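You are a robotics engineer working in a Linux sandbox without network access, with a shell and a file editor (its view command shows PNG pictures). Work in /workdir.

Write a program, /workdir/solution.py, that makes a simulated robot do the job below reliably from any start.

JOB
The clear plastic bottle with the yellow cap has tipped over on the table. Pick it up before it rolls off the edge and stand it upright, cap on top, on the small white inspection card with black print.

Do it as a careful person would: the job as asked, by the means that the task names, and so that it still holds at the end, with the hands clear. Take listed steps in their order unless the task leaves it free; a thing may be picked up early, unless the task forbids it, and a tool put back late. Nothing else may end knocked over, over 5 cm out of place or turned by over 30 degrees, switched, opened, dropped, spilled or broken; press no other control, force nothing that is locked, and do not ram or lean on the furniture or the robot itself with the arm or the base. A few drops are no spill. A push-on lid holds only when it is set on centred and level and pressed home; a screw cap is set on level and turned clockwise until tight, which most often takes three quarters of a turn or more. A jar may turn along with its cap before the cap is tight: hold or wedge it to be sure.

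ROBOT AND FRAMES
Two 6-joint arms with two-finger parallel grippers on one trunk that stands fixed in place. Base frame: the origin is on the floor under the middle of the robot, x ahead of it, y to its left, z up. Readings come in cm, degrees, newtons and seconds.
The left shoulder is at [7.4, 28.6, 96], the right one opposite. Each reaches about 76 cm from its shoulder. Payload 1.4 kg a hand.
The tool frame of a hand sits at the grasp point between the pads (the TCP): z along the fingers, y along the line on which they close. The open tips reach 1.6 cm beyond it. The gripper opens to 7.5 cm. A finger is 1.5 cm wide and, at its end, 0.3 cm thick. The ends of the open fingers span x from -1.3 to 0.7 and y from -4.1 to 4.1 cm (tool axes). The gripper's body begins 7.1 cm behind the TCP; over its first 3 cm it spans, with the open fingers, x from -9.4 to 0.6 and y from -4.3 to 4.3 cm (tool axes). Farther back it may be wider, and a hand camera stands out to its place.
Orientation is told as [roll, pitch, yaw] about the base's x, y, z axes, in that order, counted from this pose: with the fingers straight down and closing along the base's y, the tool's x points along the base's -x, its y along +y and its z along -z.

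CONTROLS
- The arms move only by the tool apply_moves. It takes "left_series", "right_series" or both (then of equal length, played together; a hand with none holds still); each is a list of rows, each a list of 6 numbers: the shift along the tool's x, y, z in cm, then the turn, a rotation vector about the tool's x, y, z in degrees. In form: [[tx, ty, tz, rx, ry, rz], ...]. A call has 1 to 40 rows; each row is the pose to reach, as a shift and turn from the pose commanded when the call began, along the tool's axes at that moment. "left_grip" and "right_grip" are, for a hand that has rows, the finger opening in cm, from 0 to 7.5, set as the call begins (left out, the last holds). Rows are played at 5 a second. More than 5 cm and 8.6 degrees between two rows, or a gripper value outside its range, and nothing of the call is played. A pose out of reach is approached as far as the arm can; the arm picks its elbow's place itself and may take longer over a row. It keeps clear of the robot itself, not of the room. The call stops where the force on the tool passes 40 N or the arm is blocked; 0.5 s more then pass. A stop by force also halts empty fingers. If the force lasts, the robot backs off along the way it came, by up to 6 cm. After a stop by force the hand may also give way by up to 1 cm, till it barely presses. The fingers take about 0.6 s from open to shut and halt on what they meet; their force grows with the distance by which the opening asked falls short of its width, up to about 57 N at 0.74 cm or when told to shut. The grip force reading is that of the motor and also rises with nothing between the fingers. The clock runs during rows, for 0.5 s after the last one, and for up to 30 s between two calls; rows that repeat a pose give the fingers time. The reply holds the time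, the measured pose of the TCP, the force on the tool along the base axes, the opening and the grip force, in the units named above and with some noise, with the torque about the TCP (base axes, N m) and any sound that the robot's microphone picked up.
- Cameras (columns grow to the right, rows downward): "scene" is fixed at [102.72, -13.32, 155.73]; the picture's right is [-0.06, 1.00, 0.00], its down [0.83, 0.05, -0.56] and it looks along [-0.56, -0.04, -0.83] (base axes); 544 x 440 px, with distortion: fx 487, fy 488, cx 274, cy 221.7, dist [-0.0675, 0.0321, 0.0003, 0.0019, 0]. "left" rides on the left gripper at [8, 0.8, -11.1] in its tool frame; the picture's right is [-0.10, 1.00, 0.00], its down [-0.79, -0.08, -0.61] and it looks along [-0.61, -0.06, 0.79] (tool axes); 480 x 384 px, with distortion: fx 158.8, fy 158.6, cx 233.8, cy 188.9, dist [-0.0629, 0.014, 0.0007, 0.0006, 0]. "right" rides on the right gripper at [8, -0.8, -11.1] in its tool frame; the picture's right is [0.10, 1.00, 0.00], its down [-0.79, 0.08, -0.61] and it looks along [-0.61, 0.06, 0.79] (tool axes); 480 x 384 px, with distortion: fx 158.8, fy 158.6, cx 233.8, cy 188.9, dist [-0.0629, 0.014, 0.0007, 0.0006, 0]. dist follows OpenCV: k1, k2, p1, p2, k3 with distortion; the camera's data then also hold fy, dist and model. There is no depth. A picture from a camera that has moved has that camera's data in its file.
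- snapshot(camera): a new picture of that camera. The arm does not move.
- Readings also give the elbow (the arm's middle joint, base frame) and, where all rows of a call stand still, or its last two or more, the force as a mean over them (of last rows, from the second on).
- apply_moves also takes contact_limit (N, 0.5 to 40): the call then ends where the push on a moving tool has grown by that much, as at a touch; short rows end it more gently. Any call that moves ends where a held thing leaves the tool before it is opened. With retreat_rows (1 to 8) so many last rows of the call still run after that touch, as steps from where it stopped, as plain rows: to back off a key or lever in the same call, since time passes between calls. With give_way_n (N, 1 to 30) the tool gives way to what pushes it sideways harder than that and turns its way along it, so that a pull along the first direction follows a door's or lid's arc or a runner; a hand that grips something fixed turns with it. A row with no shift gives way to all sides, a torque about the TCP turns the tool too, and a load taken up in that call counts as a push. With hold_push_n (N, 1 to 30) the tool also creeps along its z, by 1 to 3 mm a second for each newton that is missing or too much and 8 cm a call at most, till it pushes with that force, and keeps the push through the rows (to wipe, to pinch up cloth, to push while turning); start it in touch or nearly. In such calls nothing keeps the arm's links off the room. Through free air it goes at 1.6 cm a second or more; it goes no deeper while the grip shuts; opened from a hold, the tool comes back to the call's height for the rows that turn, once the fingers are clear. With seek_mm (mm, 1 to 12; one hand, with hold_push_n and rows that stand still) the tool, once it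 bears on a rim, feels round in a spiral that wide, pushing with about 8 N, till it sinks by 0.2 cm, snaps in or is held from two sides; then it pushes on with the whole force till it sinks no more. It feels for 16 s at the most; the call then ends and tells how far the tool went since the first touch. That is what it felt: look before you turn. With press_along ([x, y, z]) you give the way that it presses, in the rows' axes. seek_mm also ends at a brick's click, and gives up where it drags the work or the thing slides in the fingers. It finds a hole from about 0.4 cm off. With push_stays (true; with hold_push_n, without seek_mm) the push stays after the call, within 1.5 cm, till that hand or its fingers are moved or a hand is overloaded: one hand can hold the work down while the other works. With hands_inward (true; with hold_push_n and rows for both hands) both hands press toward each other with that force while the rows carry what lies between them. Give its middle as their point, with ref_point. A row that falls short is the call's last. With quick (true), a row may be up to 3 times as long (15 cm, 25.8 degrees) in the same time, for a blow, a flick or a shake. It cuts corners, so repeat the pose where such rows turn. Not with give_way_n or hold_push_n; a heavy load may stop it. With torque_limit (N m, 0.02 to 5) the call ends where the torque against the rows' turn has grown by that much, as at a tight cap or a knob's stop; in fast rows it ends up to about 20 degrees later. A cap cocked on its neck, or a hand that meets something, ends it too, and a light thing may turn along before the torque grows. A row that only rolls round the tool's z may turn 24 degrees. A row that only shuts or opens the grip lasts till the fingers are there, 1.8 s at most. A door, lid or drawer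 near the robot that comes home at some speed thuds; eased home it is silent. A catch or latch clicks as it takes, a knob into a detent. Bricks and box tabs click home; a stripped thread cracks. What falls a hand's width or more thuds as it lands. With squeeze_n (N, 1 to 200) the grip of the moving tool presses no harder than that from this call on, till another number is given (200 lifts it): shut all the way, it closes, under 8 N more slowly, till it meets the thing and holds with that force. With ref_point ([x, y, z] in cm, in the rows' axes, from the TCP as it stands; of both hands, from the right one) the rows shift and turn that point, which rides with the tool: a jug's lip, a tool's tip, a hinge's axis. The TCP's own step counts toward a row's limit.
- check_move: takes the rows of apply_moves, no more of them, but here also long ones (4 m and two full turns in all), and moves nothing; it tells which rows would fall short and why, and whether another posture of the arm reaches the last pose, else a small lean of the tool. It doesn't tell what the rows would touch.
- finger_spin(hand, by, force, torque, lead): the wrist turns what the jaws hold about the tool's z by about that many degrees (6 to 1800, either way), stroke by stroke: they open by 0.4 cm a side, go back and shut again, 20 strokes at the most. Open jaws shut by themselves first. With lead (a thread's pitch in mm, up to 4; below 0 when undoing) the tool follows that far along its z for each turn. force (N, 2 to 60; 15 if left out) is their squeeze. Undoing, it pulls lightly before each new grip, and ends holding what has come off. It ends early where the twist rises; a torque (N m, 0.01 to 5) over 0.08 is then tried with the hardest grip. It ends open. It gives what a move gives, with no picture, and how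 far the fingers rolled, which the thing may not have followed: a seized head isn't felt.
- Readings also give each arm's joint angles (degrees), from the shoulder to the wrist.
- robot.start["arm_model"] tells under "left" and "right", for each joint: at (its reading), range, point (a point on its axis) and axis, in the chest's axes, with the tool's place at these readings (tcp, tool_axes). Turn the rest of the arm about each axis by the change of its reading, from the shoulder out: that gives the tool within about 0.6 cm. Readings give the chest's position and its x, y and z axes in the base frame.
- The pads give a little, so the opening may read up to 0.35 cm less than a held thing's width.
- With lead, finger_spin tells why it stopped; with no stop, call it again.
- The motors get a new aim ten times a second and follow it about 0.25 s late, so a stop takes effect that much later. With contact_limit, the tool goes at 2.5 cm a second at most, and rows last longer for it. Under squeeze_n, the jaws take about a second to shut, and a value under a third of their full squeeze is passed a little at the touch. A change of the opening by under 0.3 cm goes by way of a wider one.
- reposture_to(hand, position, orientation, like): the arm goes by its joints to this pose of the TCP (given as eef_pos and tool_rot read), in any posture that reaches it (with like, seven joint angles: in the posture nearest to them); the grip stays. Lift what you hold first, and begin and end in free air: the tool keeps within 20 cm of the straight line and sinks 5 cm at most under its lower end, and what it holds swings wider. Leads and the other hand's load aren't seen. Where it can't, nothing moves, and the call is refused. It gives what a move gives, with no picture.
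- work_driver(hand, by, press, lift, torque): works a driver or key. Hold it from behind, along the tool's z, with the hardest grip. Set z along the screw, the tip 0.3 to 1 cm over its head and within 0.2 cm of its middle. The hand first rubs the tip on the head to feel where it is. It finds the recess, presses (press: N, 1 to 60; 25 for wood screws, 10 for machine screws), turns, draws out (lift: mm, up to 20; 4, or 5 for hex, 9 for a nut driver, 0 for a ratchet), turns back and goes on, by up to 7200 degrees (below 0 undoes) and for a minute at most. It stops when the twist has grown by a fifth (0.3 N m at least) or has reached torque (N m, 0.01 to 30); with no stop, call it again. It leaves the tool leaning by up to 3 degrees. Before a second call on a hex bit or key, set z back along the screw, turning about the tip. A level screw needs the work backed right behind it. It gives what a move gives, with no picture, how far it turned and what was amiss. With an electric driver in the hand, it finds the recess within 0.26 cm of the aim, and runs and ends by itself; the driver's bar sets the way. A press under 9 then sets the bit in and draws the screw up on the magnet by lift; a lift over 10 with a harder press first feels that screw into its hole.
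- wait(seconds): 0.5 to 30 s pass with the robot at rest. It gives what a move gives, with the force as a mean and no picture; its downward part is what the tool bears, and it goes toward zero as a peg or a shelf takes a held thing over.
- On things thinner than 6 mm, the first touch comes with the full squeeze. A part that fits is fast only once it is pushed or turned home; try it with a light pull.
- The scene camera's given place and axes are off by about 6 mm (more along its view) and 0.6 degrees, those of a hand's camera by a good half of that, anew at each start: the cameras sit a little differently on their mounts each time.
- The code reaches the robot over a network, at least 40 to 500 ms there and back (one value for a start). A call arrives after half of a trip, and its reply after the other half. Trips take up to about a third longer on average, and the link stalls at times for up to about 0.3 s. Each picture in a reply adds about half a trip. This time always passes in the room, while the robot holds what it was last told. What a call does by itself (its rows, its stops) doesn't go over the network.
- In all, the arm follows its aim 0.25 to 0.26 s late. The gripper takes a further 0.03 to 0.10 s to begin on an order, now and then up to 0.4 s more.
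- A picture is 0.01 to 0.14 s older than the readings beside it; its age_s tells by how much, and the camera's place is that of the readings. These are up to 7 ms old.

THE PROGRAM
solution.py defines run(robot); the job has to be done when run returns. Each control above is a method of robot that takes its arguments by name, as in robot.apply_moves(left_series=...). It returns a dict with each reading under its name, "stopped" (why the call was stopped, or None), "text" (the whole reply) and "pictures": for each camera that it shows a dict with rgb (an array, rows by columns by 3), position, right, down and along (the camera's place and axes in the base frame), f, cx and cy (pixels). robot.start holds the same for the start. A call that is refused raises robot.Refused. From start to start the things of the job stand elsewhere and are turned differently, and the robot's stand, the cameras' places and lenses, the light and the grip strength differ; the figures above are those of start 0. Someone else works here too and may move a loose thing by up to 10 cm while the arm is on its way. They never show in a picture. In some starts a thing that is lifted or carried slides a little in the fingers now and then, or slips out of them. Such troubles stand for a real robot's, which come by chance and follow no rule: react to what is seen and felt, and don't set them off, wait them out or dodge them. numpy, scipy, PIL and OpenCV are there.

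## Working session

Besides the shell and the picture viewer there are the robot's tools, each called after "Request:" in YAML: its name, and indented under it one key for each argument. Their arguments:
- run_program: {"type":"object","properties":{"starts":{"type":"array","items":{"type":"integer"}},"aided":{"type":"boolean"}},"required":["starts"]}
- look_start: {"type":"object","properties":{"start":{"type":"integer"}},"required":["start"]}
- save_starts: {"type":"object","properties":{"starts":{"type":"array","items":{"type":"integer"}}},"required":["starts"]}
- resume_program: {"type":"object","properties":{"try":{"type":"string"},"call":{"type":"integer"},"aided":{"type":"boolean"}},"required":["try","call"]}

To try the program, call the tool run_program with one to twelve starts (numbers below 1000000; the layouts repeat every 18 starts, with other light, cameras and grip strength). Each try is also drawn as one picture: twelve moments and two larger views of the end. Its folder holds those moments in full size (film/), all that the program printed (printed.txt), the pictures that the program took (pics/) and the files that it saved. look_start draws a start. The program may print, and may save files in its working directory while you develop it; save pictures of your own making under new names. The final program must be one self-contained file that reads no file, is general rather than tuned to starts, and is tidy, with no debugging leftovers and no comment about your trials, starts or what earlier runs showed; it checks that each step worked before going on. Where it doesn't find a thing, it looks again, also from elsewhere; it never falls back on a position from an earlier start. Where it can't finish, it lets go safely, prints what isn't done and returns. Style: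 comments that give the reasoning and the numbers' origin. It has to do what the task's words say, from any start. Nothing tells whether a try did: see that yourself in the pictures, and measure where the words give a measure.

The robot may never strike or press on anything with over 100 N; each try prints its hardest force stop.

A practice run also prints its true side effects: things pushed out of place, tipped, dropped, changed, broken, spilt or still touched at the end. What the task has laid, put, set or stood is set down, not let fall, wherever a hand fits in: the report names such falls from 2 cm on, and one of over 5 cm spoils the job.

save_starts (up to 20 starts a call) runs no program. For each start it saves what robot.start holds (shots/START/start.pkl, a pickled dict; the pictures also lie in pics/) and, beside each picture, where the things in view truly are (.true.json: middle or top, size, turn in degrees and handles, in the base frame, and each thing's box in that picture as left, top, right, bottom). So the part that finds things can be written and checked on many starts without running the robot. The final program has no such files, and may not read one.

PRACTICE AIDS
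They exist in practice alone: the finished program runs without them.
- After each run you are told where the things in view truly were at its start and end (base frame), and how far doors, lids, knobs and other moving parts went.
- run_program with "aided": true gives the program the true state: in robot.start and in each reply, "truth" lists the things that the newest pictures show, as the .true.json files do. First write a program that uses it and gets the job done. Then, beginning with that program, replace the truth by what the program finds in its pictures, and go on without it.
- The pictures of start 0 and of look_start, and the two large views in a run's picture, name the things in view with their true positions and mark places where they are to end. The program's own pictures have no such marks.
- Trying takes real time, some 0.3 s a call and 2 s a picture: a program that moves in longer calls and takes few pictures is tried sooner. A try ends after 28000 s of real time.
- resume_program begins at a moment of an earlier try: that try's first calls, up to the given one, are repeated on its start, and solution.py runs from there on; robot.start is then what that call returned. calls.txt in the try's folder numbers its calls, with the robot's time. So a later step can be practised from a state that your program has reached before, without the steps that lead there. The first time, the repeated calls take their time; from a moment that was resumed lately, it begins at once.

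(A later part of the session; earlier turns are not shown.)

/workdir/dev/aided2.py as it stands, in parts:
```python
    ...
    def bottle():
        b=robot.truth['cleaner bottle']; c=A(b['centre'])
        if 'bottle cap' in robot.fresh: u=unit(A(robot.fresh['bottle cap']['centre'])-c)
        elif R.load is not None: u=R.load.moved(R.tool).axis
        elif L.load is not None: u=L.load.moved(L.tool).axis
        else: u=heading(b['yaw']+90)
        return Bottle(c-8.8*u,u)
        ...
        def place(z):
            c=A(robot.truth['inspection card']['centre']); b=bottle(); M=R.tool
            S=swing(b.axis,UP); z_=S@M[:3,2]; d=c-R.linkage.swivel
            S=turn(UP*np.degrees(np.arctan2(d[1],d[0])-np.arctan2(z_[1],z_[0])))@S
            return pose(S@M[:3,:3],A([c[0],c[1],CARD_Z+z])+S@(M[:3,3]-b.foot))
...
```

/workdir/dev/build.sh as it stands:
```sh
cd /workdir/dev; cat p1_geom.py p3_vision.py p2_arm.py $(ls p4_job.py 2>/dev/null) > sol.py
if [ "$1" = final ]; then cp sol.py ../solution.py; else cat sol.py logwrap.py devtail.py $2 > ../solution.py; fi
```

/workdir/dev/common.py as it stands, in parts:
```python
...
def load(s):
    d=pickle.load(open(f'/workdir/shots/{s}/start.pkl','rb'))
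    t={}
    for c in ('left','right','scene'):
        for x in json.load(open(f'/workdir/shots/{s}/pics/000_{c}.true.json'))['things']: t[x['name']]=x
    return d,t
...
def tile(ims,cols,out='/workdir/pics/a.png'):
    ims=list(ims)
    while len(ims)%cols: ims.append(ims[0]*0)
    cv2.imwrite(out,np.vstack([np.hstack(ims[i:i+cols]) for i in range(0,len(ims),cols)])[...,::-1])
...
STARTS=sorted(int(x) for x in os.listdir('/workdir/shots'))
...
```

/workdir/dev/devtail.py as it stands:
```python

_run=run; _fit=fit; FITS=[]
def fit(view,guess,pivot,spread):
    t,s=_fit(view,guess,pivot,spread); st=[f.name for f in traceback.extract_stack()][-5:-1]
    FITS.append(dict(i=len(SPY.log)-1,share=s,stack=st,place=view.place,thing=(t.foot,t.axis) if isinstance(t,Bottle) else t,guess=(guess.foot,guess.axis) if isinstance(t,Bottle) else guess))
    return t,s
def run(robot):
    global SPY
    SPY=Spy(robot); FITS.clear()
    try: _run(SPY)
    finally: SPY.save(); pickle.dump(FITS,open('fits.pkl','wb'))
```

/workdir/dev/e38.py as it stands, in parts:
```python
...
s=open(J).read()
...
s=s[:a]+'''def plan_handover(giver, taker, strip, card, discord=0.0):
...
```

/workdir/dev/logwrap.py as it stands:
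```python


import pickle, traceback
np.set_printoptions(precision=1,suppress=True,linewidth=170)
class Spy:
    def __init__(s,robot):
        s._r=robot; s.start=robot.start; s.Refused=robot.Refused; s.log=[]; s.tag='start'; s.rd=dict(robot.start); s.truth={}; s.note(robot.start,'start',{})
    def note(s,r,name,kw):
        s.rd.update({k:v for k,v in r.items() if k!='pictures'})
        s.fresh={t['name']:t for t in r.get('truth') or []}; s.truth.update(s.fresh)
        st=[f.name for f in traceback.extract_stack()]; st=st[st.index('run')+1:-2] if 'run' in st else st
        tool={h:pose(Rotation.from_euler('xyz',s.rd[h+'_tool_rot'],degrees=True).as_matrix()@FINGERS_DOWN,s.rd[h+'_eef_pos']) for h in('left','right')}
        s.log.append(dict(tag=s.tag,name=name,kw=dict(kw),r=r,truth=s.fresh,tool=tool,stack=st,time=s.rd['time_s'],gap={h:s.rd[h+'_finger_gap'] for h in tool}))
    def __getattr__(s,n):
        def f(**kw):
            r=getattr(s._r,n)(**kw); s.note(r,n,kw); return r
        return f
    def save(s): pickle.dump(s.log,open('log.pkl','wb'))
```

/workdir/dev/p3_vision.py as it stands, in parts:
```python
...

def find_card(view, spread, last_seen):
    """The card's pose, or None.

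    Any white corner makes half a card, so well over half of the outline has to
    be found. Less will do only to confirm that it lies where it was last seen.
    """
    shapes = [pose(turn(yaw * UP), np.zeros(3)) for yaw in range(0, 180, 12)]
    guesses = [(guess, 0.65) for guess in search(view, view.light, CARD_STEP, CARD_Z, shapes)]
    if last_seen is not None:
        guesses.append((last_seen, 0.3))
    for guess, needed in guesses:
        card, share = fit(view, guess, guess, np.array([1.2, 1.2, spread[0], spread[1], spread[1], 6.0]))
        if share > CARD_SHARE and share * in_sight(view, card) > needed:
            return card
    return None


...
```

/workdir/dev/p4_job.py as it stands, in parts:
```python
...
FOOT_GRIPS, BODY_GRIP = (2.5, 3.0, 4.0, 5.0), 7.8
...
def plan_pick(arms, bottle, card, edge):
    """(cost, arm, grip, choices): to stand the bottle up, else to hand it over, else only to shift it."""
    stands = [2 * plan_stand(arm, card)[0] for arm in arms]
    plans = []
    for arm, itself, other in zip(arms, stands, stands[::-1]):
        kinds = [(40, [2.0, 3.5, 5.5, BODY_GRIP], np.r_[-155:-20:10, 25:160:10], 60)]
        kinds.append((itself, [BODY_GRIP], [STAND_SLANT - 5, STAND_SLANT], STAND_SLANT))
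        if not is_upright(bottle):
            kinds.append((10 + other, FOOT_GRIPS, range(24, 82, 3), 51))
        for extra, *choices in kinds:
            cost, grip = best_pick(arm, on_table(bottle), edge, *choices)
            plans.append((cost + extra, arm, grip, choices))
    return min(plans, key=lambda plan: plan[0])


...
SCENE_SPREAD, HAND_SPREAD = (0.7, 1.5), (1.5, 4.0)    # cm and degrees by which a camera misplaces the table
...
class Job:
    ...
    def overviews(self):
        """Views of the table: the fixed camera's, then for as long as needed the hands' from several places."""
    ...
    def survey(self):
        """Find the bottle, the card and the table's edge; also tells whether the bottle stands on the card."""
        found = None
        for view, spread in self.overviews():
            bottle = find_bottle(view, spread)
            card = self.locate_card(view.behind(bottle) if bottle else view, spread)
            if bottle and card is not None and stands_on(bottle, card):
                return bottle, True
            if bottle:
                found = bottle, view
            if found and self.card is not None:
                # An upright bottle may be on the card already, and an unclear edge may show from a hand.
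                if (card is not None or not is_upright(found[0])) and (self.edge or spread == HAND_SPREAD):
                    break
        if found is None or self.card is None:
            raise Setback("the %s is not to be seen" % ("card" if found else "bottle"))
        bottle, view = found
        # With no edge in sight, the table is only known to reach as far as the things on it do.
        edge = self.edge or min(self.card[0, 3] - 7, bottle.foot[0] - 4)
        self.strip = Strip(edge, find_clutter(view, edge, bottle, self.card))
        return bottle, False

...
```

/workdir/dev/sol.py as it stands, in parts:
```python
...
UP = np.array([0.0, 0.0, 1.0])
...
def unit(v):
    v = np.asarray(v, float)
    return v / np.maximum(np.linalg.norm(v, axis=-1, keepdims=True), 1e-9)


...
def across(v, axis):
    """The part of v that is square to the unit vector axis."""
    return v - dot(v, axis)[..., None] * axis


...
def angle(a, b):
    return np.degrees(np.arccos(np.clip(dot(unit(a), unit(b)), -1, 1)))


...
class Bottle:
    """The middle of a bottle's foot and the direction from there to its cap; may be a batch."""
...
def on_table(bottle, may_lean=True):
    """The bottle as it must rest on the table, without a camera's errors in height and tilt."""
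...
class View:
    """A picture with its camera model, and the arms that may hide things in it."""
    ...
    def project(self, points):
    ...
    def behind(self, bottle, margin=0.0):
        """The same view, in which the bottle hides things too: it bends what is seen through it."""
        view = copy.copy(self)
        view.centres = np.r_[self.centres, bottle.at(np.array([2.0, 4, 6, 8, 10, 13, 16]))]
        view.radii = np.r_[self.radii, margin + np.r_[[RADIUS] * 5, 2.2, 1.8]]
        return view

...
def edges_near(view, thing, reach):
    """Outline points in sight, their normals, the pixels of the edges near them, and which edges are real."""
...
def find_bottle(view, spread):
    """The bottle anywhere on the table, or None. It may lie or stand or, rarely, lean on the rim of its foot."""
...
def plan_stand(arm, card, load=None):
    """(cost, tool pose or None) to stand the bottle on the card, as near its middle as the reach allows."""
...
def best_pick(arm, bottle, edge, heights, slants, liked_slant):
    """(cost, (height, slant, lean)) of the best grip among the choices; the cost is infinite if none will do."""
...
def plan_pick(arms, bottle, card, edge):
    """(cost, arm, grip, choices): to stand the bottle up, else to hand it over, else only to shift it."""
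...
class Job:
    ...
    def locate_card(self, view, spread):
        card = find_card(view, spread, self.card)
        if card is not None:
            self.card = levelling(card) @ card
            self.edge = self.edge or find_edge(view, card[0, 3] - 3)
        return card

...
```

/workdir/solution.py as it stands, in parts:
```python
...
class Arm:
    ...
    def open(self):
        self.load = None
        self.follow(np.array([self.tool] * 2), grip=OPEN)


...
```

```bash
cd /workdir/dev && cat > ev11.py <<'E'
import sys,numpy as np, sol as S
from common import load,STARTS
np.set_printoptions(precision=1,suppress=True,linewidth=190)
class R:
    class Refused(Exception): pass
for n in sorted(STARTS,key=lambda n:(n%18,n)):
    r=R(); r.start,t=load(n); j=S.Job(r)
    v=j.first_views['scene']
    b=S.find_bottle(v,S.SCENE_SPREAD); c=j.locate_card(v.behind(b) if b else v,S.SCENE_SPREAD)
    if b is None or c is None: print(n%18,n,'bottle',b is not None,'card',c is not None); continue
    st=[S.plan_stand(a,j.card)[0] for a in j.arms]
    per=[]
    for k,a in enumerate(j.arms):
        per.append(S.best_pick(a,S.on_table(b),j.edge or 0,S.FOOT_GRIPS, range(24, 82, 3), 51)[0])
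    cost,arm,grip,ch=S.plan_pick(j.arms,b,j.card,j.edge or 0)
    print(n%18,str(n).rjust(6),'edge',None if j.edge is None else round(j.edge,1),'card',j.card[:2,3],'foot',b.foot[:2],'stand',np.array(st),'pick',np.array(per),'->',arm.side,np.array(grip))
E
python ev11.py
```

```text
0      0 edge 57.1 card [ 64.5 -28.6] foot [64.1 -6.5] stand [inf  0.] pick [6.1 1.7] -> left [ 3. 24. -8.]
0     18 edge 56.6 card [ 63.2 -27.7] foot [63.4 -6. ] stand [inf  0.] pick [5.1 1.4] -> left [ 3. 24. -8.]
0     36 edge 57.1 card [ 64.3 -28.6] foot [64.  -6.6] stand [inf  0.] pick [6.  1.7] -> left [ 3. 24. -8.]
1      1 edge 57.3 card [67.9  1.7] foot [64.3 20.3] stand [0. 0.] pick [0.8 inf] -> left [ 5. 48. -4.]
1     19 edge 56.6 card [67.5  0.4] foot [63.1 19.7] stand [0. 0.] pick [0.6 inf] -> left [ 5. 51. -4.]
1     37 edge 56.1 card [66.7  1.6] foot [63.2 20.2] stand [0. 0.] pick [0.6 inf] -> left [ 5. 51. -4.]
1     55 edge 58.0 card [68.1  1. ] foot [64.2 19.8] stand [0. 0.] pick [0.7 inf] -> left [ 5. 48.  0.]
2      2 edge 58.3 card [ 74.7 -19. ] foot [64.6 -3.1] stand [inf  0.] pick [4.5 2.6] -> left [ 4. 24. -8.]
2     20 edge 58.0 card [ 74.9 -18.3] foot [64.8 -2.4] stand [inf  0.] pick [4.4 2.9] -> left [ 3. 24. -4.]
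2     38 edge 58.0 card [ 74.9 -18.4] foot [64.7 -2.4] stand [inf  0.] pick [4.4 2.7] -> left [ 3. 24. -4.]
3      3 edge 52.7 card [ 59.1 -16. ] foot [59.  18.2] stand [0. 0.] pick [ 0.5 14.6] -> left [ 5. 51.  0.]
3     21 edge 52.8 card [ 58.9 -15.9] foot [59.6 18.2] stand [0. 0.] pick [0.5 inf] -> left [ 5. 51.  0.]
3     39 edge 51.4 card [ 58.1 -15.1] foot [58.3 19.4] stand [0. 0.] pick [0.5 inf] -> left [ 5. 51.  0.]
3     57 edge 51.8 card [ 58.1 -16.4] foot [58.5 17.5] stand [0. 0.] pick [ 0.5 10.9] -> left [ 5. 51.  0.]
3  90417 edge 50.4 card [ 57.  -14.7] foot [57.5 19.6] stand [0. 0.] pick [ 0.5 14.6] -> left [ 5. 51.  0.]
4      4 edge 58.4 card [ 73.3 -11.2] foot [65.2 -0.2] stand [inf  0.] pick [4.1 3.8] -> left [ 4. 24. -4.]
4     22 edge 55.6 card [ 70.5 -10.5] foot [62.6  0.5] stand [inf  0.] pick [2.5 2.8] -> left [ 4. 36. -4.]
4     40 edge 58.2 card [ 72.5 -10.9] foot [64.6  0.1] stand [inf  0.] pick [3.3 3.3] -> left [ 4. 30. -8.]
5      5 edge 50.3 card [ 63.9 -23.5] foot [56.9 -5.1] stand [inf  0.] pick [1.7 0.5] -> left [ 5. 39. -8.]
5     23 edge 53.2 card [ 66.1 -25.2] foot [60.  -6.2] stand [inf  0.] pick [3.3 0.8] -> left [ 4. 33. -8.]
5     41 edge 55.3 card [ 68.1 -24.6] foot [61.1 -6.3] stand [inf  0.] pick [3.3 1. ] -> left [ 4. 24. -4.]
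6      6 edge 51.4 card [ 60.5 -20.1] foot [57.9 -6.1] stand [1. 0.] pick [2.3 0.5] -> left [ 5. 36. -8.]
6     24 edge 51.0 card [ 60.4 -20.7] foot [58.  -6.8] stand [1.5 0. ] pick [2.7 0.5] -> left [ 4. 36. -8.]
6     42 edge 51.2 card [ 60.8 -20.6] foot [58.7 -6.7] stand [1.5 0. ] pick [3.3 0.6] -> left [  4.  36. -12.]
6  17322 edge None card [ 60.2 -20.6] foot [58.3 -6.2] stand [1.5 0. ] pick [3.6 0.5] -> right [ 5. 51.  0.]
7      7 edge 56.2 card [ 72.6 -16.3] foot [63.3  4. ] stand [inf  0.] pick [2.  4.5] -> left [ 5. 39. -8.]
7     25 edge 56.9 card [ 73.6 -16.4] foot [64.3  3.7] stand [inf  0.] pick [2.6 5. ] -> left [ 4. 36. -4.]
7     43 edge 56.7 card [ 72.3 -16.7] foot [63.4  3.8] stand [inf  0.] pick [2.  4.3] -> left [ 5. 36. -4.]
8      8 edge 57.2 card [ 64.1 -25.7] foot [64.   5.5] stand [inf  0.] pick [1.9 5.2] -> left [ 5. 36. -4.]
8     26 edge 57.5 card [ 64.4 -23.9] foot [64.1  7. ] stand [inf  0.] pick [1.7 6.1] -> left [ 5. 39. -4.]
8     44 edge 56.2 card [ 63.  -25.6] foot [63.2  5.3] stand [inf  0.] pick [1.6 4.8] -> left [ 5. 39. -4.]
8    224 edge 57.5 card [ 64.2 -26.5] foot [64.2  4.9] stand [inf  0.] pick [2.2 5.1] -> left [ 5. 36. -8.]
9      9 edge 60.4 card [ 72.5 -14.6] foot [67.1 21.1] stand [inf  0.] pick [1.2 inf] -> left [ 5. 39.  0.]
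9     27 edge 62.9 card [ 74.5 -14.4] foot [69.6 21.2] stand [inf  0.] pick [2.3 inf] -> left [ 4. 36.  0.]
9     45 edge 63.3 card [ 74.9 -15.2] foot [70.4 20.8] stand [inf  0.] pick [2.8 inf] -> left [ 4. 33.  0.]
9     63 edge 62.1 card [ 73.7 -14. ] foot [68.9 21.4] stand [inf  0.] pick [ 2. inf] -> left [ 5. 36. -4.]
10     10 edge 57.4 card [ 64.  -18.8] foot [63.8 13.9] stand [3.4 0. ] pick [0.9 inf] -> left [ 5. 45.  0.]
10     28 edge 56.5 card [ 62.9 -20.6] foot [63.  10.6] stand [4.7 0. ] pick [1.  7.7] -> left [ 5. 45. -4.]
10     46 edge 55.5 card [ 61.4 -19. ] foot [62.5 13. ] stand [1. 0.] pick [ 0.8 10.7] -> left [ 5. 48. -4.]
11     11 edge 55.7 card [73.9 -5.6] foot [62.8 26.4] stand [inf  0.] pick [0.5 inf] -> left [ 5. 51.  0.]
11     29 edge 55.5 card [73.3 -5.3] foot [62.6 26.9] stand [4. 0.] pick [0.5 inf] -> left [ 5. 51.  0.]
11     47 edge 57.8 card [75.2 -4.9] foot [63.8 27.2] stand [inf  1.] pick [0.5 inf] -> left [ 5. 51.  0.]
11     65 edge 57.1 card [74.3 -4.3] foot [63.6 27.8] stand [inf 0.5] pick [0.5 inf] -> left [ 5. 51.  0.]
12     12 edge 56.0 card [ 72.1 -13.5] foot [62.8 -0.2] stand [inf  0.] pick [2.7 2.7] -> left [ 4. 33. -4.]
12     30 edge 56.7 card [ 72.8 -13.9] foot [63.5 -0.8] stand [inf  0.] pick [3.2 2.6] -> left [ 4. 33. -8.]
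12     48 edge 56.2 card [ 72.5 -13.3] foot [63.6 -0.4] stand [inf  0.] pick [3.6 3.3] -> left [ 4. 33. -8.]
13     13 edge 57.7 card [ 75.5 -22.9] foot [64.4  1.4] stand [inf  0.] pick [2.9 3.9] -> left [ 4. 33. -8.]
13     31 edge 56.4 card [ 74.6 -23.3] foot [63.6  0.8] stand [inf  0.] pick [3.1 3.6] -> left [ 4. 36. -8.]
13     49 edge 58.0 card [ 75.7 -22.7] foot [64.8  1.1] stand [inf  0.] pick [3.4 4. ] -> left [ 4. 30. -4.]
14     14 edge 55.4 card [ 68.5 -11. ] foot [61.6 12.4] stand [3.8 0. ] pick [0.7 8.5] -> left [ 5. 48.  0.]
14     32 edge 57.2 card [ 70.6 -11.4] foot [64.1 11.9] stand [inf  0.] pick [ 1.1 12.5] -> left [ 5. 42.  0.]
14     50 edge 58.6 card [ 72. -11.] foot [65.5 12.2] stand [inf  0.] pick [1.4 inf] -> left [ 5. 39. -4.]
15     15 edge 56.7 card [ 69.8 -15. ] foot [64.   2.8] stand [inf  0.] pick [2.6 4.4] -> left [ 4. 36. -4.]
15     33 edge 54.9 card [ 68.  -14.8] foot [62.2  2.4] stand [inf  0.] pick [1.9 3.4] -> left [ 5. 39. -8.]
15     51 edge 56.9 card [ 69.5 -16.2] foot [63.6  1.7] stand [inf  0.] pick [2.6 3.5] -> left [ 4. 33. -4.]
16     16 edge 52.5 card [59.6  7. ] foot [59.2 25. ] stand [0. 0.] pick [0.5 inf] -> left [ 5. 51.  0.]
16     34 edge 53.2 card [60.3  6.6] foot [59.9 24.3] stand [0. 0.] pick [0.5 inf] -> left [ 5. 51.  0.]
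16     52 edge 50.4 card [57.3  7.6] foot [56.9 25.3] stand [0. 0.] pick [0.5 inf] -> left [ 5. 51.  0.]
16     70 edge 52.3 card [59.4  6.9] foot [59.5 24.6] stand [0. 0.] pick [0.5 inf] -> left [ 5. 51.  0.]
16 88 bottle False card True
16    232 edge 53.2 card [59.8  7.4] foot [59.7 24.9] stand [0. 0.] pick [0.5 inf] -> left [ 5. 51.  0.]
17     17 edge 56.3 card [70.7 -6.8] foot [63.4 13.8] stand [1. 0.] pick [0.9 inf] -> left [ 5. 45.  0.]
17     35 edge 56.4 card [70.8 -5.3] foot [63.6 16. ] stand [1. 0.] pick [0.8 inf] -> left [ 5. 48. -4.]
17     53 edge 57.1 card [71.2 -5.7] foot [63.8 15. ] stand [1. 0.] pick [0.9 inf] -> left [ 5. 45.  0.]
```

```bash
cd /workdir/dev && python - <<'E'
p='p4_job.py'; s=open(p).read()
old="    stands = [2 * plan_stand(arm, card)[0] for arm in arms]\n"
new=("    # Reach to the card weighs most: the arm's errors and a slide in the fingers use up several cm of it.\n"
     "    stands = [6 * plan_stand(arm, card)[0] for arm in arms]\n")
assert s.count(old)==1
open(p,'w').write(s.replace(old,new))
E
sh build.sh final && python ev11.py | awk '{print $0}' | grep -v -- '-> left' ; python -m pyflakes ../solution.py 2>/dev/null; awk 'length>120' ../solution.py | wc -l; diff ../solution.py final_v1.py; python - <<'E'
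for n in [3246,40110,77001,128457,305118,411233,598702,650019,733340,801555,919191,987654]: print(n,n%18,end='; ')
E
```

```text
16 88 bottle False card True
0
827,828c827
<     # Reach to the card weighs most: the arm's errors and a slide in the fingers use up several cm of it.
<     stands = [6 * plan_stand(arm, card)[0] for arm in arms]
---
>     stands = [2 * plan_stand(arm, card)[0] for arm in arms]
3246 6; 40110 6; 77001 15; 128457 9; 305118 0; 411233 5; 598702 4; 650019 3; 733340 2; 801555 15; 919191 3; 987654 12; 
```

```bash
cd /workdir/dev && python - <<'E'
p='p4_job.py'; s=open(p).read()
old="        kinds = [(40, [2.0, 3.5, 5.5, BODY_GRIP], np.r_[-155:-20:10, 25:160:10], 60)]\n"
new="        kinds = [(70, [2.0, 3.5, 5.5, BODY_GRIP], np.r_[-155:-20:10, 25:160:10], 60)]    # dearer than any other way\n"
assert s.count(old)==1
open(p,'w').write(s.replace(old,new))
E
sh build.sh final && python ev11.py | grep -v -- '-> left' ; awk 'length>120' ../solution.py | wc -l; cp ../solution.py final_v2.py; diff ../solution.py final_v1.py
```

```text
16 88 bottle False card True
0
827,828c827
<     # Reach to the card weighs most: the arm's errors and a slide in the fingers use up several cm of it.
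<     stands = [6 * plan_stand(arm, card)[0] for arm in arms]
---
>     stands = [2 * plan_stand(arm, card)[0] for arm in arms]
831c830
<         kinds = [(70, [2.0, 3.5, 5.5, BODY_GRIP], np.r_[-155:-20:10, 25:160:10], 60)]    # dearer than any other way
---
>         kinds = [(40, [2.0, 3.5, 5.5, BODY_GRIP], np.r_[-155:-20:10, 25:160:10], 60)]
```

Request:
run_program:
  starts: [3246,40110,77001,128457,305118,411233,598702,650019,733340,801556,919196,987654]

```text
start 3246: the program ran to its end; ended at 93 s after 54 calls; force stops 0; side effects: none; picture: runs/028_start3246/film.png
truly, at the start (base frame, cm): cleaner bottle middle [67.7, -6.4, 78.8], turned -90.0 degrees; inspection card middle [61.1, -20.5, 76.1], turned 174.0 degrees; pen middle [56.5, -5.7, 76.4], turned -90.0 degrees
truly, at the end (base frame, cm): cleaner bottle middle [61.5, -20.5, 85.0], turned 172.0 degrees; inspection card middle [61.3, -20.5, 76.1], turned 174.0 degrees; bottle cap middle [61.5, -20.5, 93.2], turned 172.0 degrees; pen middle [56.5, -5.7, 76.4], turned -90.0 degrees
Setback: the bottle slipped out of the left hand.
The bottle stands on the card.

start 40110: the program ran to its end; ended at 69 s after 44 calls; force stops 0; side effects: none; picture: runs/028_start40110/film.png
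truly, at the start (base frame, cm): cleaner bottle middle [67.7, -6.4, 78.8], turned -90.0 degrees; inspection card middle [61.1, -20.5, 76.1], turned 174.0 degrees; pen middle [56.5, -5.7, 76.4], turned -90.0 degrees
truly, at the end (base frame, cm): cleaner bottle middle [61.2, -20.6, 85.0], turned -142.0 degrees; inspection card middle [61.2, -20.5, 76.1], turned 174.0 degrees; bottle cap middle [61.2, -20.6, 93.2], turned -142.0 degrees; pen middle [56.5, -5.7, 76.4], turned -90.0 degrees
The bottle stands on the card.

start 77001: the program ran to its end; ended at 81 s after 42 calls; force stops 0; side effects: none; picture: runs/028_start77001/film.png
truly, at the start (base frame, cm): cleaner bottle middle [72.8, 3.3, 78.8], turned -89.0 degrees; inspection card middle [69.6, -14.5, 76.1], turned -70.0 degrees; pen middle [61.5, 4.0, 76.4], turned -90.0 degrees
truly, at the end (base frame, cm): cleaner bottle middle [69.7, -14.4, 85.0], turned -142.0 degrees; inspection card middle [69.8, -14.5, 76.1], turned -70.0 degrees; bottle cap middle [69.7, -14.4, 93.2], turned -142.0 degrees
The bottle stands on the card.

start 128457: the program ran to its end; ended at 76 s after 43 calls; force stops 0; side effects: none; picture: runs/028_start128457/film.png
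truly, at the start (base frame, cm): cleaner bottle middle [77.8, 21.9, 78.8], turned -90.0 degrees; inspection card middle [73.7, -14.0, 76.1], turned -161.0 degrees
truly, at the end (base frame, cm): cleaner bottle middle [74.0, -13.8, 85.0], turned -146.0 degrees; inspection card middle [73.8, -14.0, 76.1], turned -161.0 degrees; pen middle [66.5, 22.6, 76.4], turned -90.0 degrees; bottle cap middle [74.0, -13.8, 93.2], turned -146.0 degrees
The bottle stands on the card.

start 305118: the program ran to its end; ended at 77 s after 44 calls; force stops 0; side effects: none; picture: runs/028_start305118/film.png
truly, at the start (base frame, cm): cleaner bottle middle [72.8, -6.0, 78.8], turned -90.0 degrees; inspection card middle [63.9, -28.1, 76.1], turned 117.0 degrees; pen middle [61.5, -5.3, 76.4], turned -90.0 degrees
truly, at the end (base frame, cm): cleaner bottle middle [64.2, -28.1, 85.0], turned -135.0 degrees; inspection card middle [63.5, -28.1, 76.1], turned 118.0 degrees; bottle cap middle [64.2, -28.1, 93.2], turned -135.0 degrees; pen middle [61.5, -5.3, 76.4], turned -90.0 degrees
The bottle stands on the card.

start 411233: the program ran to its end; ended at 107 s after 63 calls; force stops 0; side effects: none; picture: runs/028_start411233/film.png
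truly, at the start (base frame, cm): cleaner bottle middle [67.7, -6.3, 78.8], turned -90.0 degrees; inspection card middle [65.3, -25.1, 76.1], turned -110.0 degrees; pen middle [56.5, -5.6, 76.4], turned -90.0 degrees
truly, at the end (base frame, cm): cleaner bottle middle [65.4, -25.3, 85.0], turned -160.0 degrees; inspection card middle [65.2, -25.1, 76.1], turned -110.0 degrees; bottle cap middle [65.4, -25.3, 93.2], turned -160.0 degrees; pen middle [56.5, -5.6, 76.4], turned -90.0 degrees
Setback: the bottle slipped out of the left hand.
Setback: the offered bottle is no longer before the fingers.
The bottle stands on the card.

start 598702: the program ran to its end; ended at 70 s after 42 calls; force stops 0; side effects: none; picture: runs/028_start598702/film.png
truly, at the start (base frame, cm): cleaner bottle middle [72.8, 0.9, 78.8], turned -90.0 degrees; inspection card middle [71.7, -10.3, 76.1], turned 20.0 degrees; pen middle [61.5, 1.6, 76.4], turned -90.0 degrees
truly, at the end (base frame, cm): cleaner bottle middle [71.9, -10.3, 85.0], turned -123.0 degrees; inspection card middle [71.6, -10.4, 76.1], turned 20.0 degrees; bottle cap middle [71.9, -10.3, 93.2], turned -123.0 degrees
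The bottle stands on the card.

start 650019: the program ran to its end; ended at 78 s after 38 calls; force stops 0; side effects: none; picture: runs/028_start650019/film.png
truly, at the start (base frame, cm): cleaner bottle middle [67.8, 18.5, 78.8], turned -90.0 degrees; inspection card middle [58.3, -15.7, 76.1], turned 118.0 degrees; pen middle [56.5, 19.3, 76.4], turned -90.0 degrees
truly, at the end (base frame, cm): cleaner bottle middle [58.6, -15.7, 85.0], turned -148.0 degrees; inspection card middle [58.0, -15.8, 76.1], turned 118.0 degrees; bottle cap middle [58.6, -15.7, 93.2], turned -148.0 degrees; pen middle [56.5, 19.3, 76.4], turned -90.0 degrees
The bottle stands on the card.

start 733340: the program ran to its end; ended at 113 s after 55 calls; force stops 0; side effects: none; picture: runs/028_start733340/film.png
truly, at the start (base frame, cm): cleaner bottle middle [72.8, -1.4, 78.8], turned -90.0 degrees; inspection card middle [73.9, -17.5, 76.1], turned -165.0 degrees; pen middle [61.5, -0.7, 76.4], turned -90.0 degrees
truly, at the end (base frame, cm): cleaner bottle middle [74.4, -17.6, 85.0], turned -145.0 degrees; inspection card middle [73.8, -17.6, 76.1], turned -165.0 degrees; bottle cap middle [74.4, -17.6, 93.2], turned -145.0 degrees
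Setback: the bottle is no longer where it was seen.
Setback: the bottle is no longer where it was seen.
The bottle stands on the card.

start 801556: the program ran to its end; ended at 74 s after 42 calls; force stops 0; side effects: none; picture: runs/028_start801556/film.png
truly, at the start (base frame, cm): cleaner bottle middle [67.8, 24.5, 78.8], turned -90.0 degrees; inspection card middle [58.8, 6.9, 76.1], turned -26.0 degrees; pen middle [56.5, 25.3, 76.4], turned -90.0 degrees
truly, at the end (base frame, cm): cleaner bottle middle [58.8, 7.2, 85.0], turned -120.0 degrees; inspection card middle [58.7, 6.8, 76.1], turned -26.0 degrees; pen middle [56.5, 25.3, 76.4], turned -90.0 degrees; bottle cap middle [58.8, 7.2, 93.2], turned -120.0 degrees
The bottle stands on the card.

start 919196: the program ran to its end; ended at 80 s after 44 calls; force stops 0; side effects: none; picture: runs/028_start919196/film.png
truly, at the start (base frame, cm): cleaner bottle middle [72.8, 6.7, 78.8], turned -90.0 degrees; inspection card middle [64.0, -24.5, 76.1], turned -160.0 degrees; pen middle [61.5, 7.4, 76.4], turned -90.0 degrees
truly, at the end (base frame, cm): cleaner bottle middle [65.3, -24.1, 85.0], turned -146.0 degrees; inspection card middle [63.9, -24.5, 76.1], turned -160.0 degrees; bottle cap middle [65.3, -24.1, 93.2], turned -146.0 degrees; pen middle [61.5, 7.4, 76.4], turned -90.0 degrees
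The bottle stands on the card.

start 987654: the program ran to its end; ended at 70 s after 41 calls; force stops 0; side effects: none; picture: runs/028_start987654/film.png
truly, at the start (base frame, cm): cleaner bottle middle [72.7, -0.9, 78.9], turned -89.0 degrees; inspection card middle [72.9, -14.1, 76.1], turned -164.0 degrees; pen middle [61.5, -0.1, 76.4], turned -90.0 degrees
truly, at the end (base frame, cm): cleaner bottle middle [73.4, -13.8, 85.0], turned -121.0 degrees; inspection card middle [72.9, -14.1, 76.1], turned -164.0 degrees; bottle cap middle [73.4, -13.8, 93.2], turned -121.0 degrees
The bottle stands on the card.
```

View /workdir/runs/028_start733340/film.png

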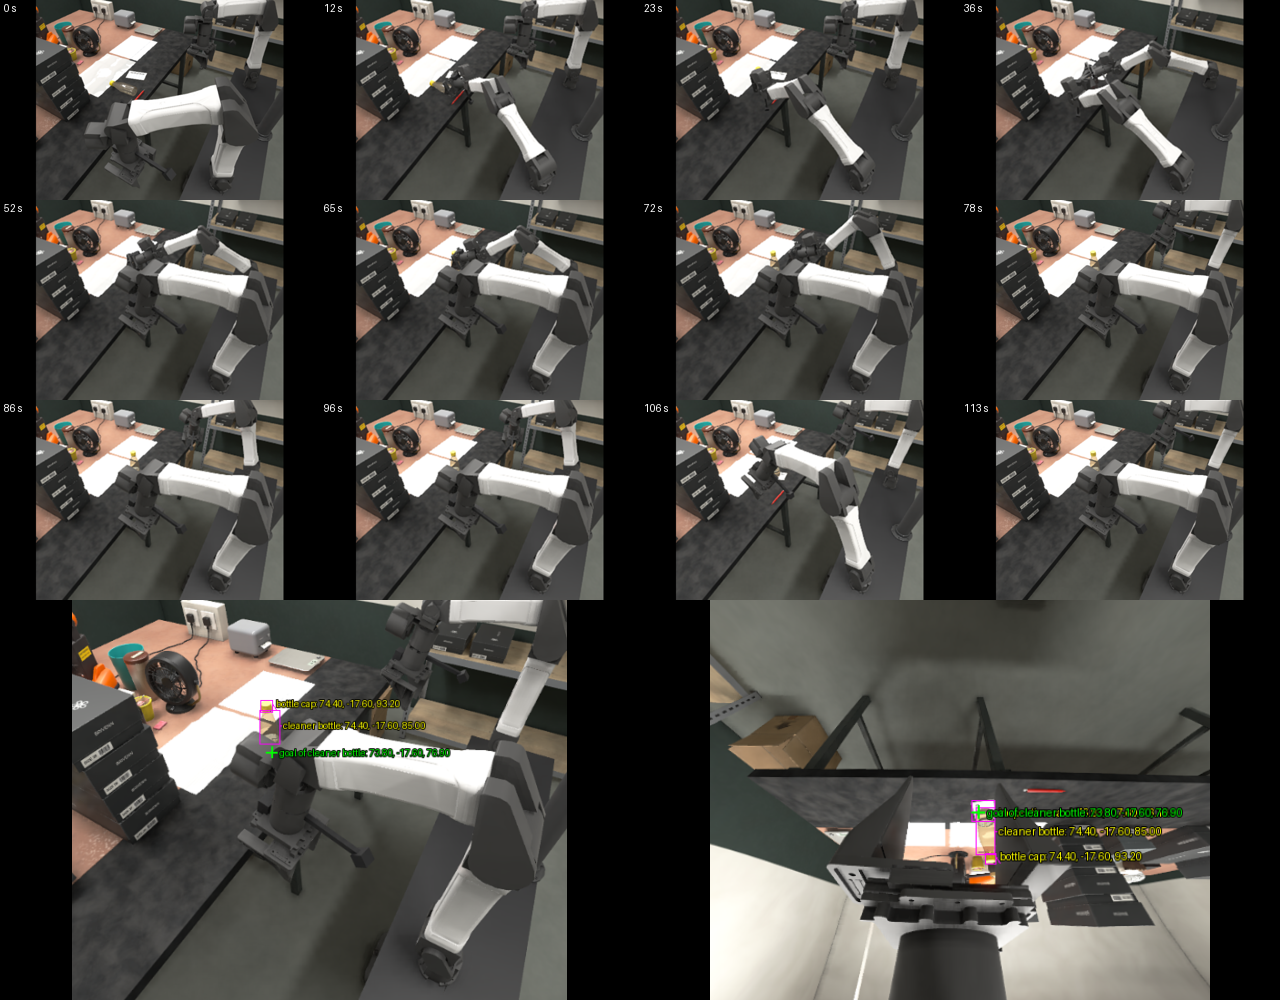

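```bash
cd /workdir/runs; ls 028_start733340/pics 028_start411233/pics | grep -v json; head -24 028_start733340/calls.txt
```

```text
028_start411233/pics:
000_left.png
000_right.png
000_scene.png
003_left.png
005_left.png
016_scene.png
019_left.png
021_left.png
034_right.png
036_right.png
043_right.png
045_right.png
063_right.png
067_right.png
074_right.png
076_right.png
080_scene.png

028_start733340/pics:
000_left.png
000_right.png
000_scene.png
003_left.png
005_left.png
020_right.png
022_right.png
036_right.png
040_right.png
047_right.png
050_right.png
054_scene.png
055_scene.png
058_right.png
060_scene.png
063_right.png
065_scene.png
068_left.png
1 6.6 s apply_moves
2 6.8 s snapshot
3 8.9 s apply_moves
4 9.2 s snapshot
5 11.9 s apply_moves
6 13.7 s apply_moves
7 15.5 s apply_moves
8 17.7 s apply_moves
9 19.5 s apply_moves
10 21.3 s apply_moves
11 23.2 s apply_moves
12 24.9 s apply_moves
13 26.7 s apply_moves
14 30.9 s apply_moves
15 31.2 s snapshot
16 33.7 s apply_moves
17 34.0 s snapshot
18 36.5 s apply_moves
19 38.4 s apply_moves
20 39.5 s apply_moves
21 41.3 s apply_moves
22 45.5 s apply_moves
23 47.6 s apply_moves
24 49.6 s apply_moves
```

Request:
save_starts:
  starts: [733340,411233]

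```text
shots/733340: start.pkl, pics/000_scene.true.json, pics/000_right.true.json, pics/000_left.true.json
shots/411233: start.pkl, pics/000_scene.true.json, pics/000_right.true.json, pics/000_left.true.json
```

```bash
cd /workdir/dev; cat ../runs/028_start733340/pics/054_scene.json | head -c 900; echo; tail -22 ../runs/028_start733340/calls.txt; cat > ev12.py <<'E'
import sys,json,numpy as np,cv2, sol as S
from common import tile,draw
np.set_printoptions(precision=2,suppress=True,linewidth=190)
def pic(run,name):
    d=json.load(open(f'/workdir/runs/{run}/pics/{name}.json')); d['rgb']=cv2.imread(f'/workdir/runs/{run}/pics/{name}.png')[...,::-1].copy(); return d
if __name__=='__main__':
    run=sys.argv[1]; ims=[]
    for n in sys.argv[2:]:
        p=pic(run,n); v=S.View(p); b=S.find_bottle(v,S.SCENE_SPREAD)
        print(n,None if b is None else (b.foot,b.axis))
        im=cv2.resize(p['rgb'],None,fx=2,fy=2,interpolation=cv2.INTER_CUBIC)
        if b is not None:
            P,nn,f,real=S.edges_near(v,b,3)
            for q,r in zip(v.project(P),real): cv2.circle(im,tuple((q*2+.5).round().astype(int)),1,(0,255,255) if r else (255,0,255),-1)
        ims.append(im)
    tile(ims[:1],1)
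E
python ev12.py 028_start733340 055_scene 054_scene 060_scene 065_scene
```

```text
{"position": [12.64, 61.65, 154.2], "right": [-0.8827, -0.47, 0.0], "down": [-0.3361, 0.6312, -0.699], "along": [0.3285, -0.617, -0.7151], "f": 404.8, "cx": 274.0, "cy": 221.7, "fy": 405.6, "dist": [-0.0675, 0.0321, 0.0003, 0.0019, 0], "model": "radial", "age_s": 0.132}
34 66.1 s apply_moves
35 67.1 s apply_moves
36 68.3 s apply_moves
37 68.5 s snapshot
38 72.0 s apply_moves
39 72.3 s snapshot
40 74.7 s apply_moves
41 77.7 s apply_moves
42 77.9 s snapshot
43 80.0 s snapshot
44 86.1 s apply_moves
45 86.3 s snapshot
46 90.0 s apply_moves
47 90.3 s snapshot
48 96.4 s apply_moves
49 96.7 s snapshot
50 100.5 s apply_moves
51 100.8 s snapshot
52 106.1 s apply_moves
53 106.5 s snapshot
54 109.8 s apply_moves
55 112.6 s apply_moves
055_scene (array([ 77.45, -22.76,  79.11]), array([ 0.65, -0.76, -0.  ]))
054_scene (array([ 77.82, -23.33,  78.84]), array([ 0.65, -0.76, -0.01]))
060_scene (array([ 77.75, -23.22,  78.83]), array([ 0.65, -0.76, -0.  ]))
065_scene (array([ 77.98, -23.4 ,  78.91]), array([ 0.65, -0.76, -0.01]))
```

View /workdir/pics/a.png

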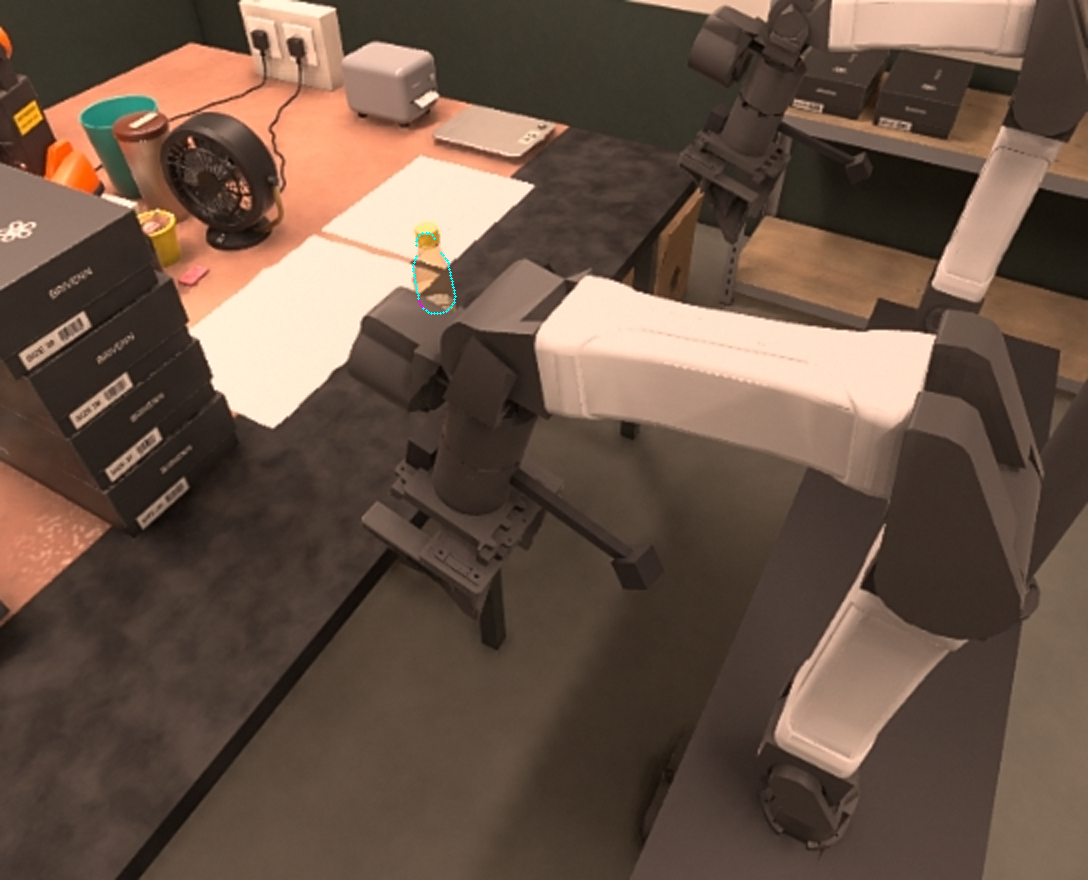

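```bash
cd /workdir/dev && python - <<'E'
p='p4_job.py'; s=open(p).read()
old='''        found = None
        for view, spread in self.overviews():
'''
new='''        found, sure = None, False
        for view, spread in self.overviews():
'''
assert s.count(old)==1; s=s.replace(old,new)
old='''            if bottle:
                found = bottle, view
            if found and self.card is not None:
'''
new='''            if bottle:
                found, sure = (bottle, view), spread == HAND_SPREAD or not looks_upright(view, bottle)
            if sure and self.card is not None:
'''
assert s.count(old)==1; s=s.replace(old,new)
open(p,'w').write(s)
p='p3_vision.py'; s=open(p).read()
old='''def find_card(view, spread, last_seen):
'''
new='''def looks_upright(view, bottle):
    """From afar, a bottle that lies pointing away from the camera has the same outline as one that stands."""
    ray = unit(bottle.foot - view.place)
    return angle(across(bottle.axis, ray), across(UP, ray)) < 20


def find_card(view, spread, last_seen):
'''
assert s.count(old)==1; open(p,'w').write(s.replace(old,new))
E
sh build.sh final; cat > ev13.py <<'E'
import numpy as np, sol as S
from common import load,STARTS
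class R:
    class Refused(Exception): pass
out=[]
for n in sorted(STARTS,key=lambda n:(n%18,n)):
    r=R(); r.start,t=load(n)
    if 'cleaner bottle' not in t: continue
    v=S.View(r.start['pictures']['scene']); b=S.Bottle(np.array(t['cleaner bottle']['centre'])-[8.8,0,0],[1,0,0]); ray=S.unit(b.foot-v.place)
    out.append((round(float(S.angle(S.across(b.axis,ray),S.across(S.UP,ray)))),n,v.place.round().tolist()))
for o in sorted(out)[:14]: print(o)
E
python ev13.py; python - <<'E'
import cv2,numpy as np
r='/workdir/runs/028_start411233/pics/'
ims=[cv2.imread(r+n+'_right.png')[::-1,::-1] for n in('034','036','043','045')]
cv2.imwrite('/workdir/pics/b.png',np.vstack([np.hstack(ims[:2]),np.hstack(ims[2:])]))
E
```

```text
(42, 45, [-3.0, 72.0, 188.0])
(47, 21, [18.0, 55.0, 162.0])
(49, 43, [20.0, -36.0, 157.0])
(49, 46, [7.0, 67.0, 194.0])
(55, 38, [16.0, -58.0, 186.0])
(55, 232, [14.0, 66.0, 129.0])
(56, 49, [9.0, 68.0, 194.0])
(60, 51, [18.0, 61.0, 155.0])
(61, 44, [21.0, 63.0, 155.0])
(61, 733340, [13.0, 62.0, 154.0])
(62, 13, [37.0, -42.0, 168.0])
(66, 18, [17.0, 75.0, 189.0])
(66, 65, [19.0, -39.0, 149.0])
(67, 32, [11.0, 99.0, 172.0])
```

View /workdir/pics/b.png

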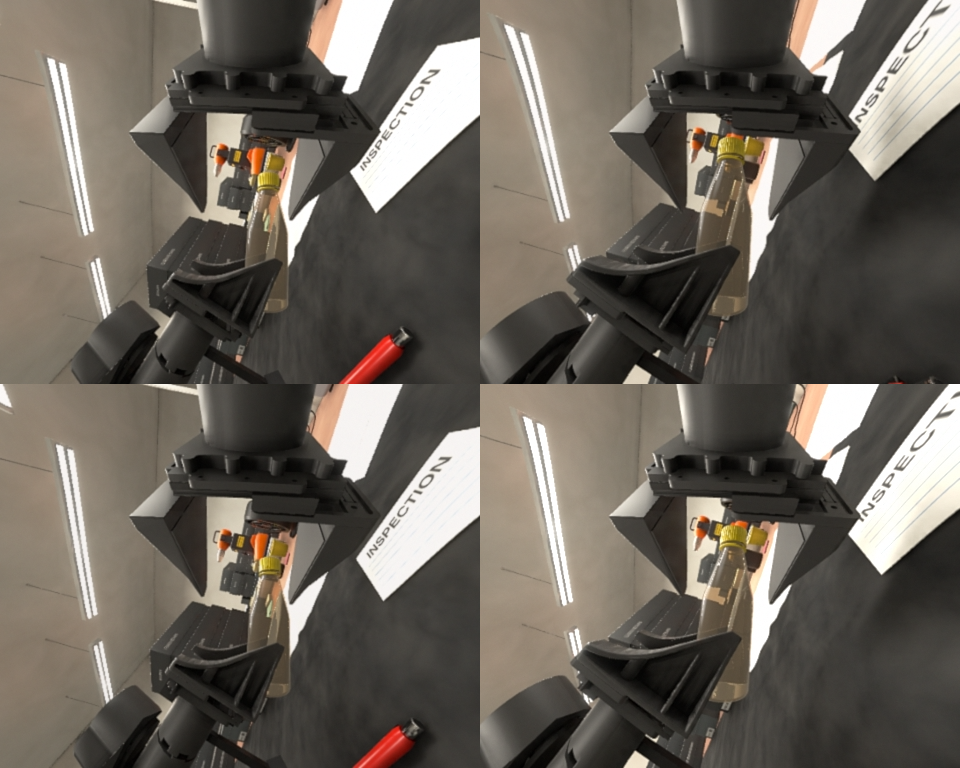

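Request:
run_program:
  starts: [733340]
  aided: true

```text
start 733340: the program ran to its end; ended at 266 s after 141 calls; force stops 0; side effects: none; picture: runs/030_start733340/film.png
truly, at the start (base frame, cm): cleaner bottle middle [72.8, -1.4, 78.8], turned -90.0 degrees; inspection card middle [73.9, -17.5, 76.1], turned -165.0 degrees; pen middle [61.5, -0.7, 76.4], turned -90.0 degrees
truly, at the end (base frame, cm): cleaner bottle middle [74.5, -17.6, 85.0], turned -139.0 degrees; inspection card middle [73.9, -17.7, 76.1], turned -165.0 degrees; bottle cap middle [74.5, -17.6, 93.2], turned -139.0 degrees
Setback: the card is not where it was seen, or not within reach with this grip.
The bottle stands on the card.
```

Request:
resume_program:
  try: "028_start733340"
  call: 41

```text
start 733340: the program crashed; ended at 78 s after 0 calls; force stops 0; side effects: none; picture: runs/031_start733340/film.png
truly, at the start (base frame, cm): cleaner bottle middle [72.8, -1.4, 78.8], turned -90.0 degrees; inspection card middle [73.9, -17.5, 76.1], turned -165.0 degrees; pen middle [61.5, -0.7, 76.4], turned -90.0 degrees
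truly, at the end (base frame, cm): cleaner bottle middle [74.4, -17.6, 85.0], turned -145.0 degrees; inspection card middle [73.8, -17.6, 76.1], turned -165.0 degrees; bottle cap middle [74.4, -17.6, 93.2], turned -145.0 degrees
Traceback (most recent call last):
  File "solution.py", line 1275, in run
    job = Job(robot)
  File "solution.py", line 967, in __init__
    self.arms = [Arm(robot, side, readings) for side in ("left", "right")]
                 ~~~^^^^^^^^^^^^^^^^^^^^^^^
  File "solution.py", line 607, in __init__
    self.camera = View(robot.start["pictures"][side]).within(self.tool)     # to tell what it will see
                       ~~~~~~~~~~~~~~~~~~~~~~~^^^^^^
KeyError: 'left'
```

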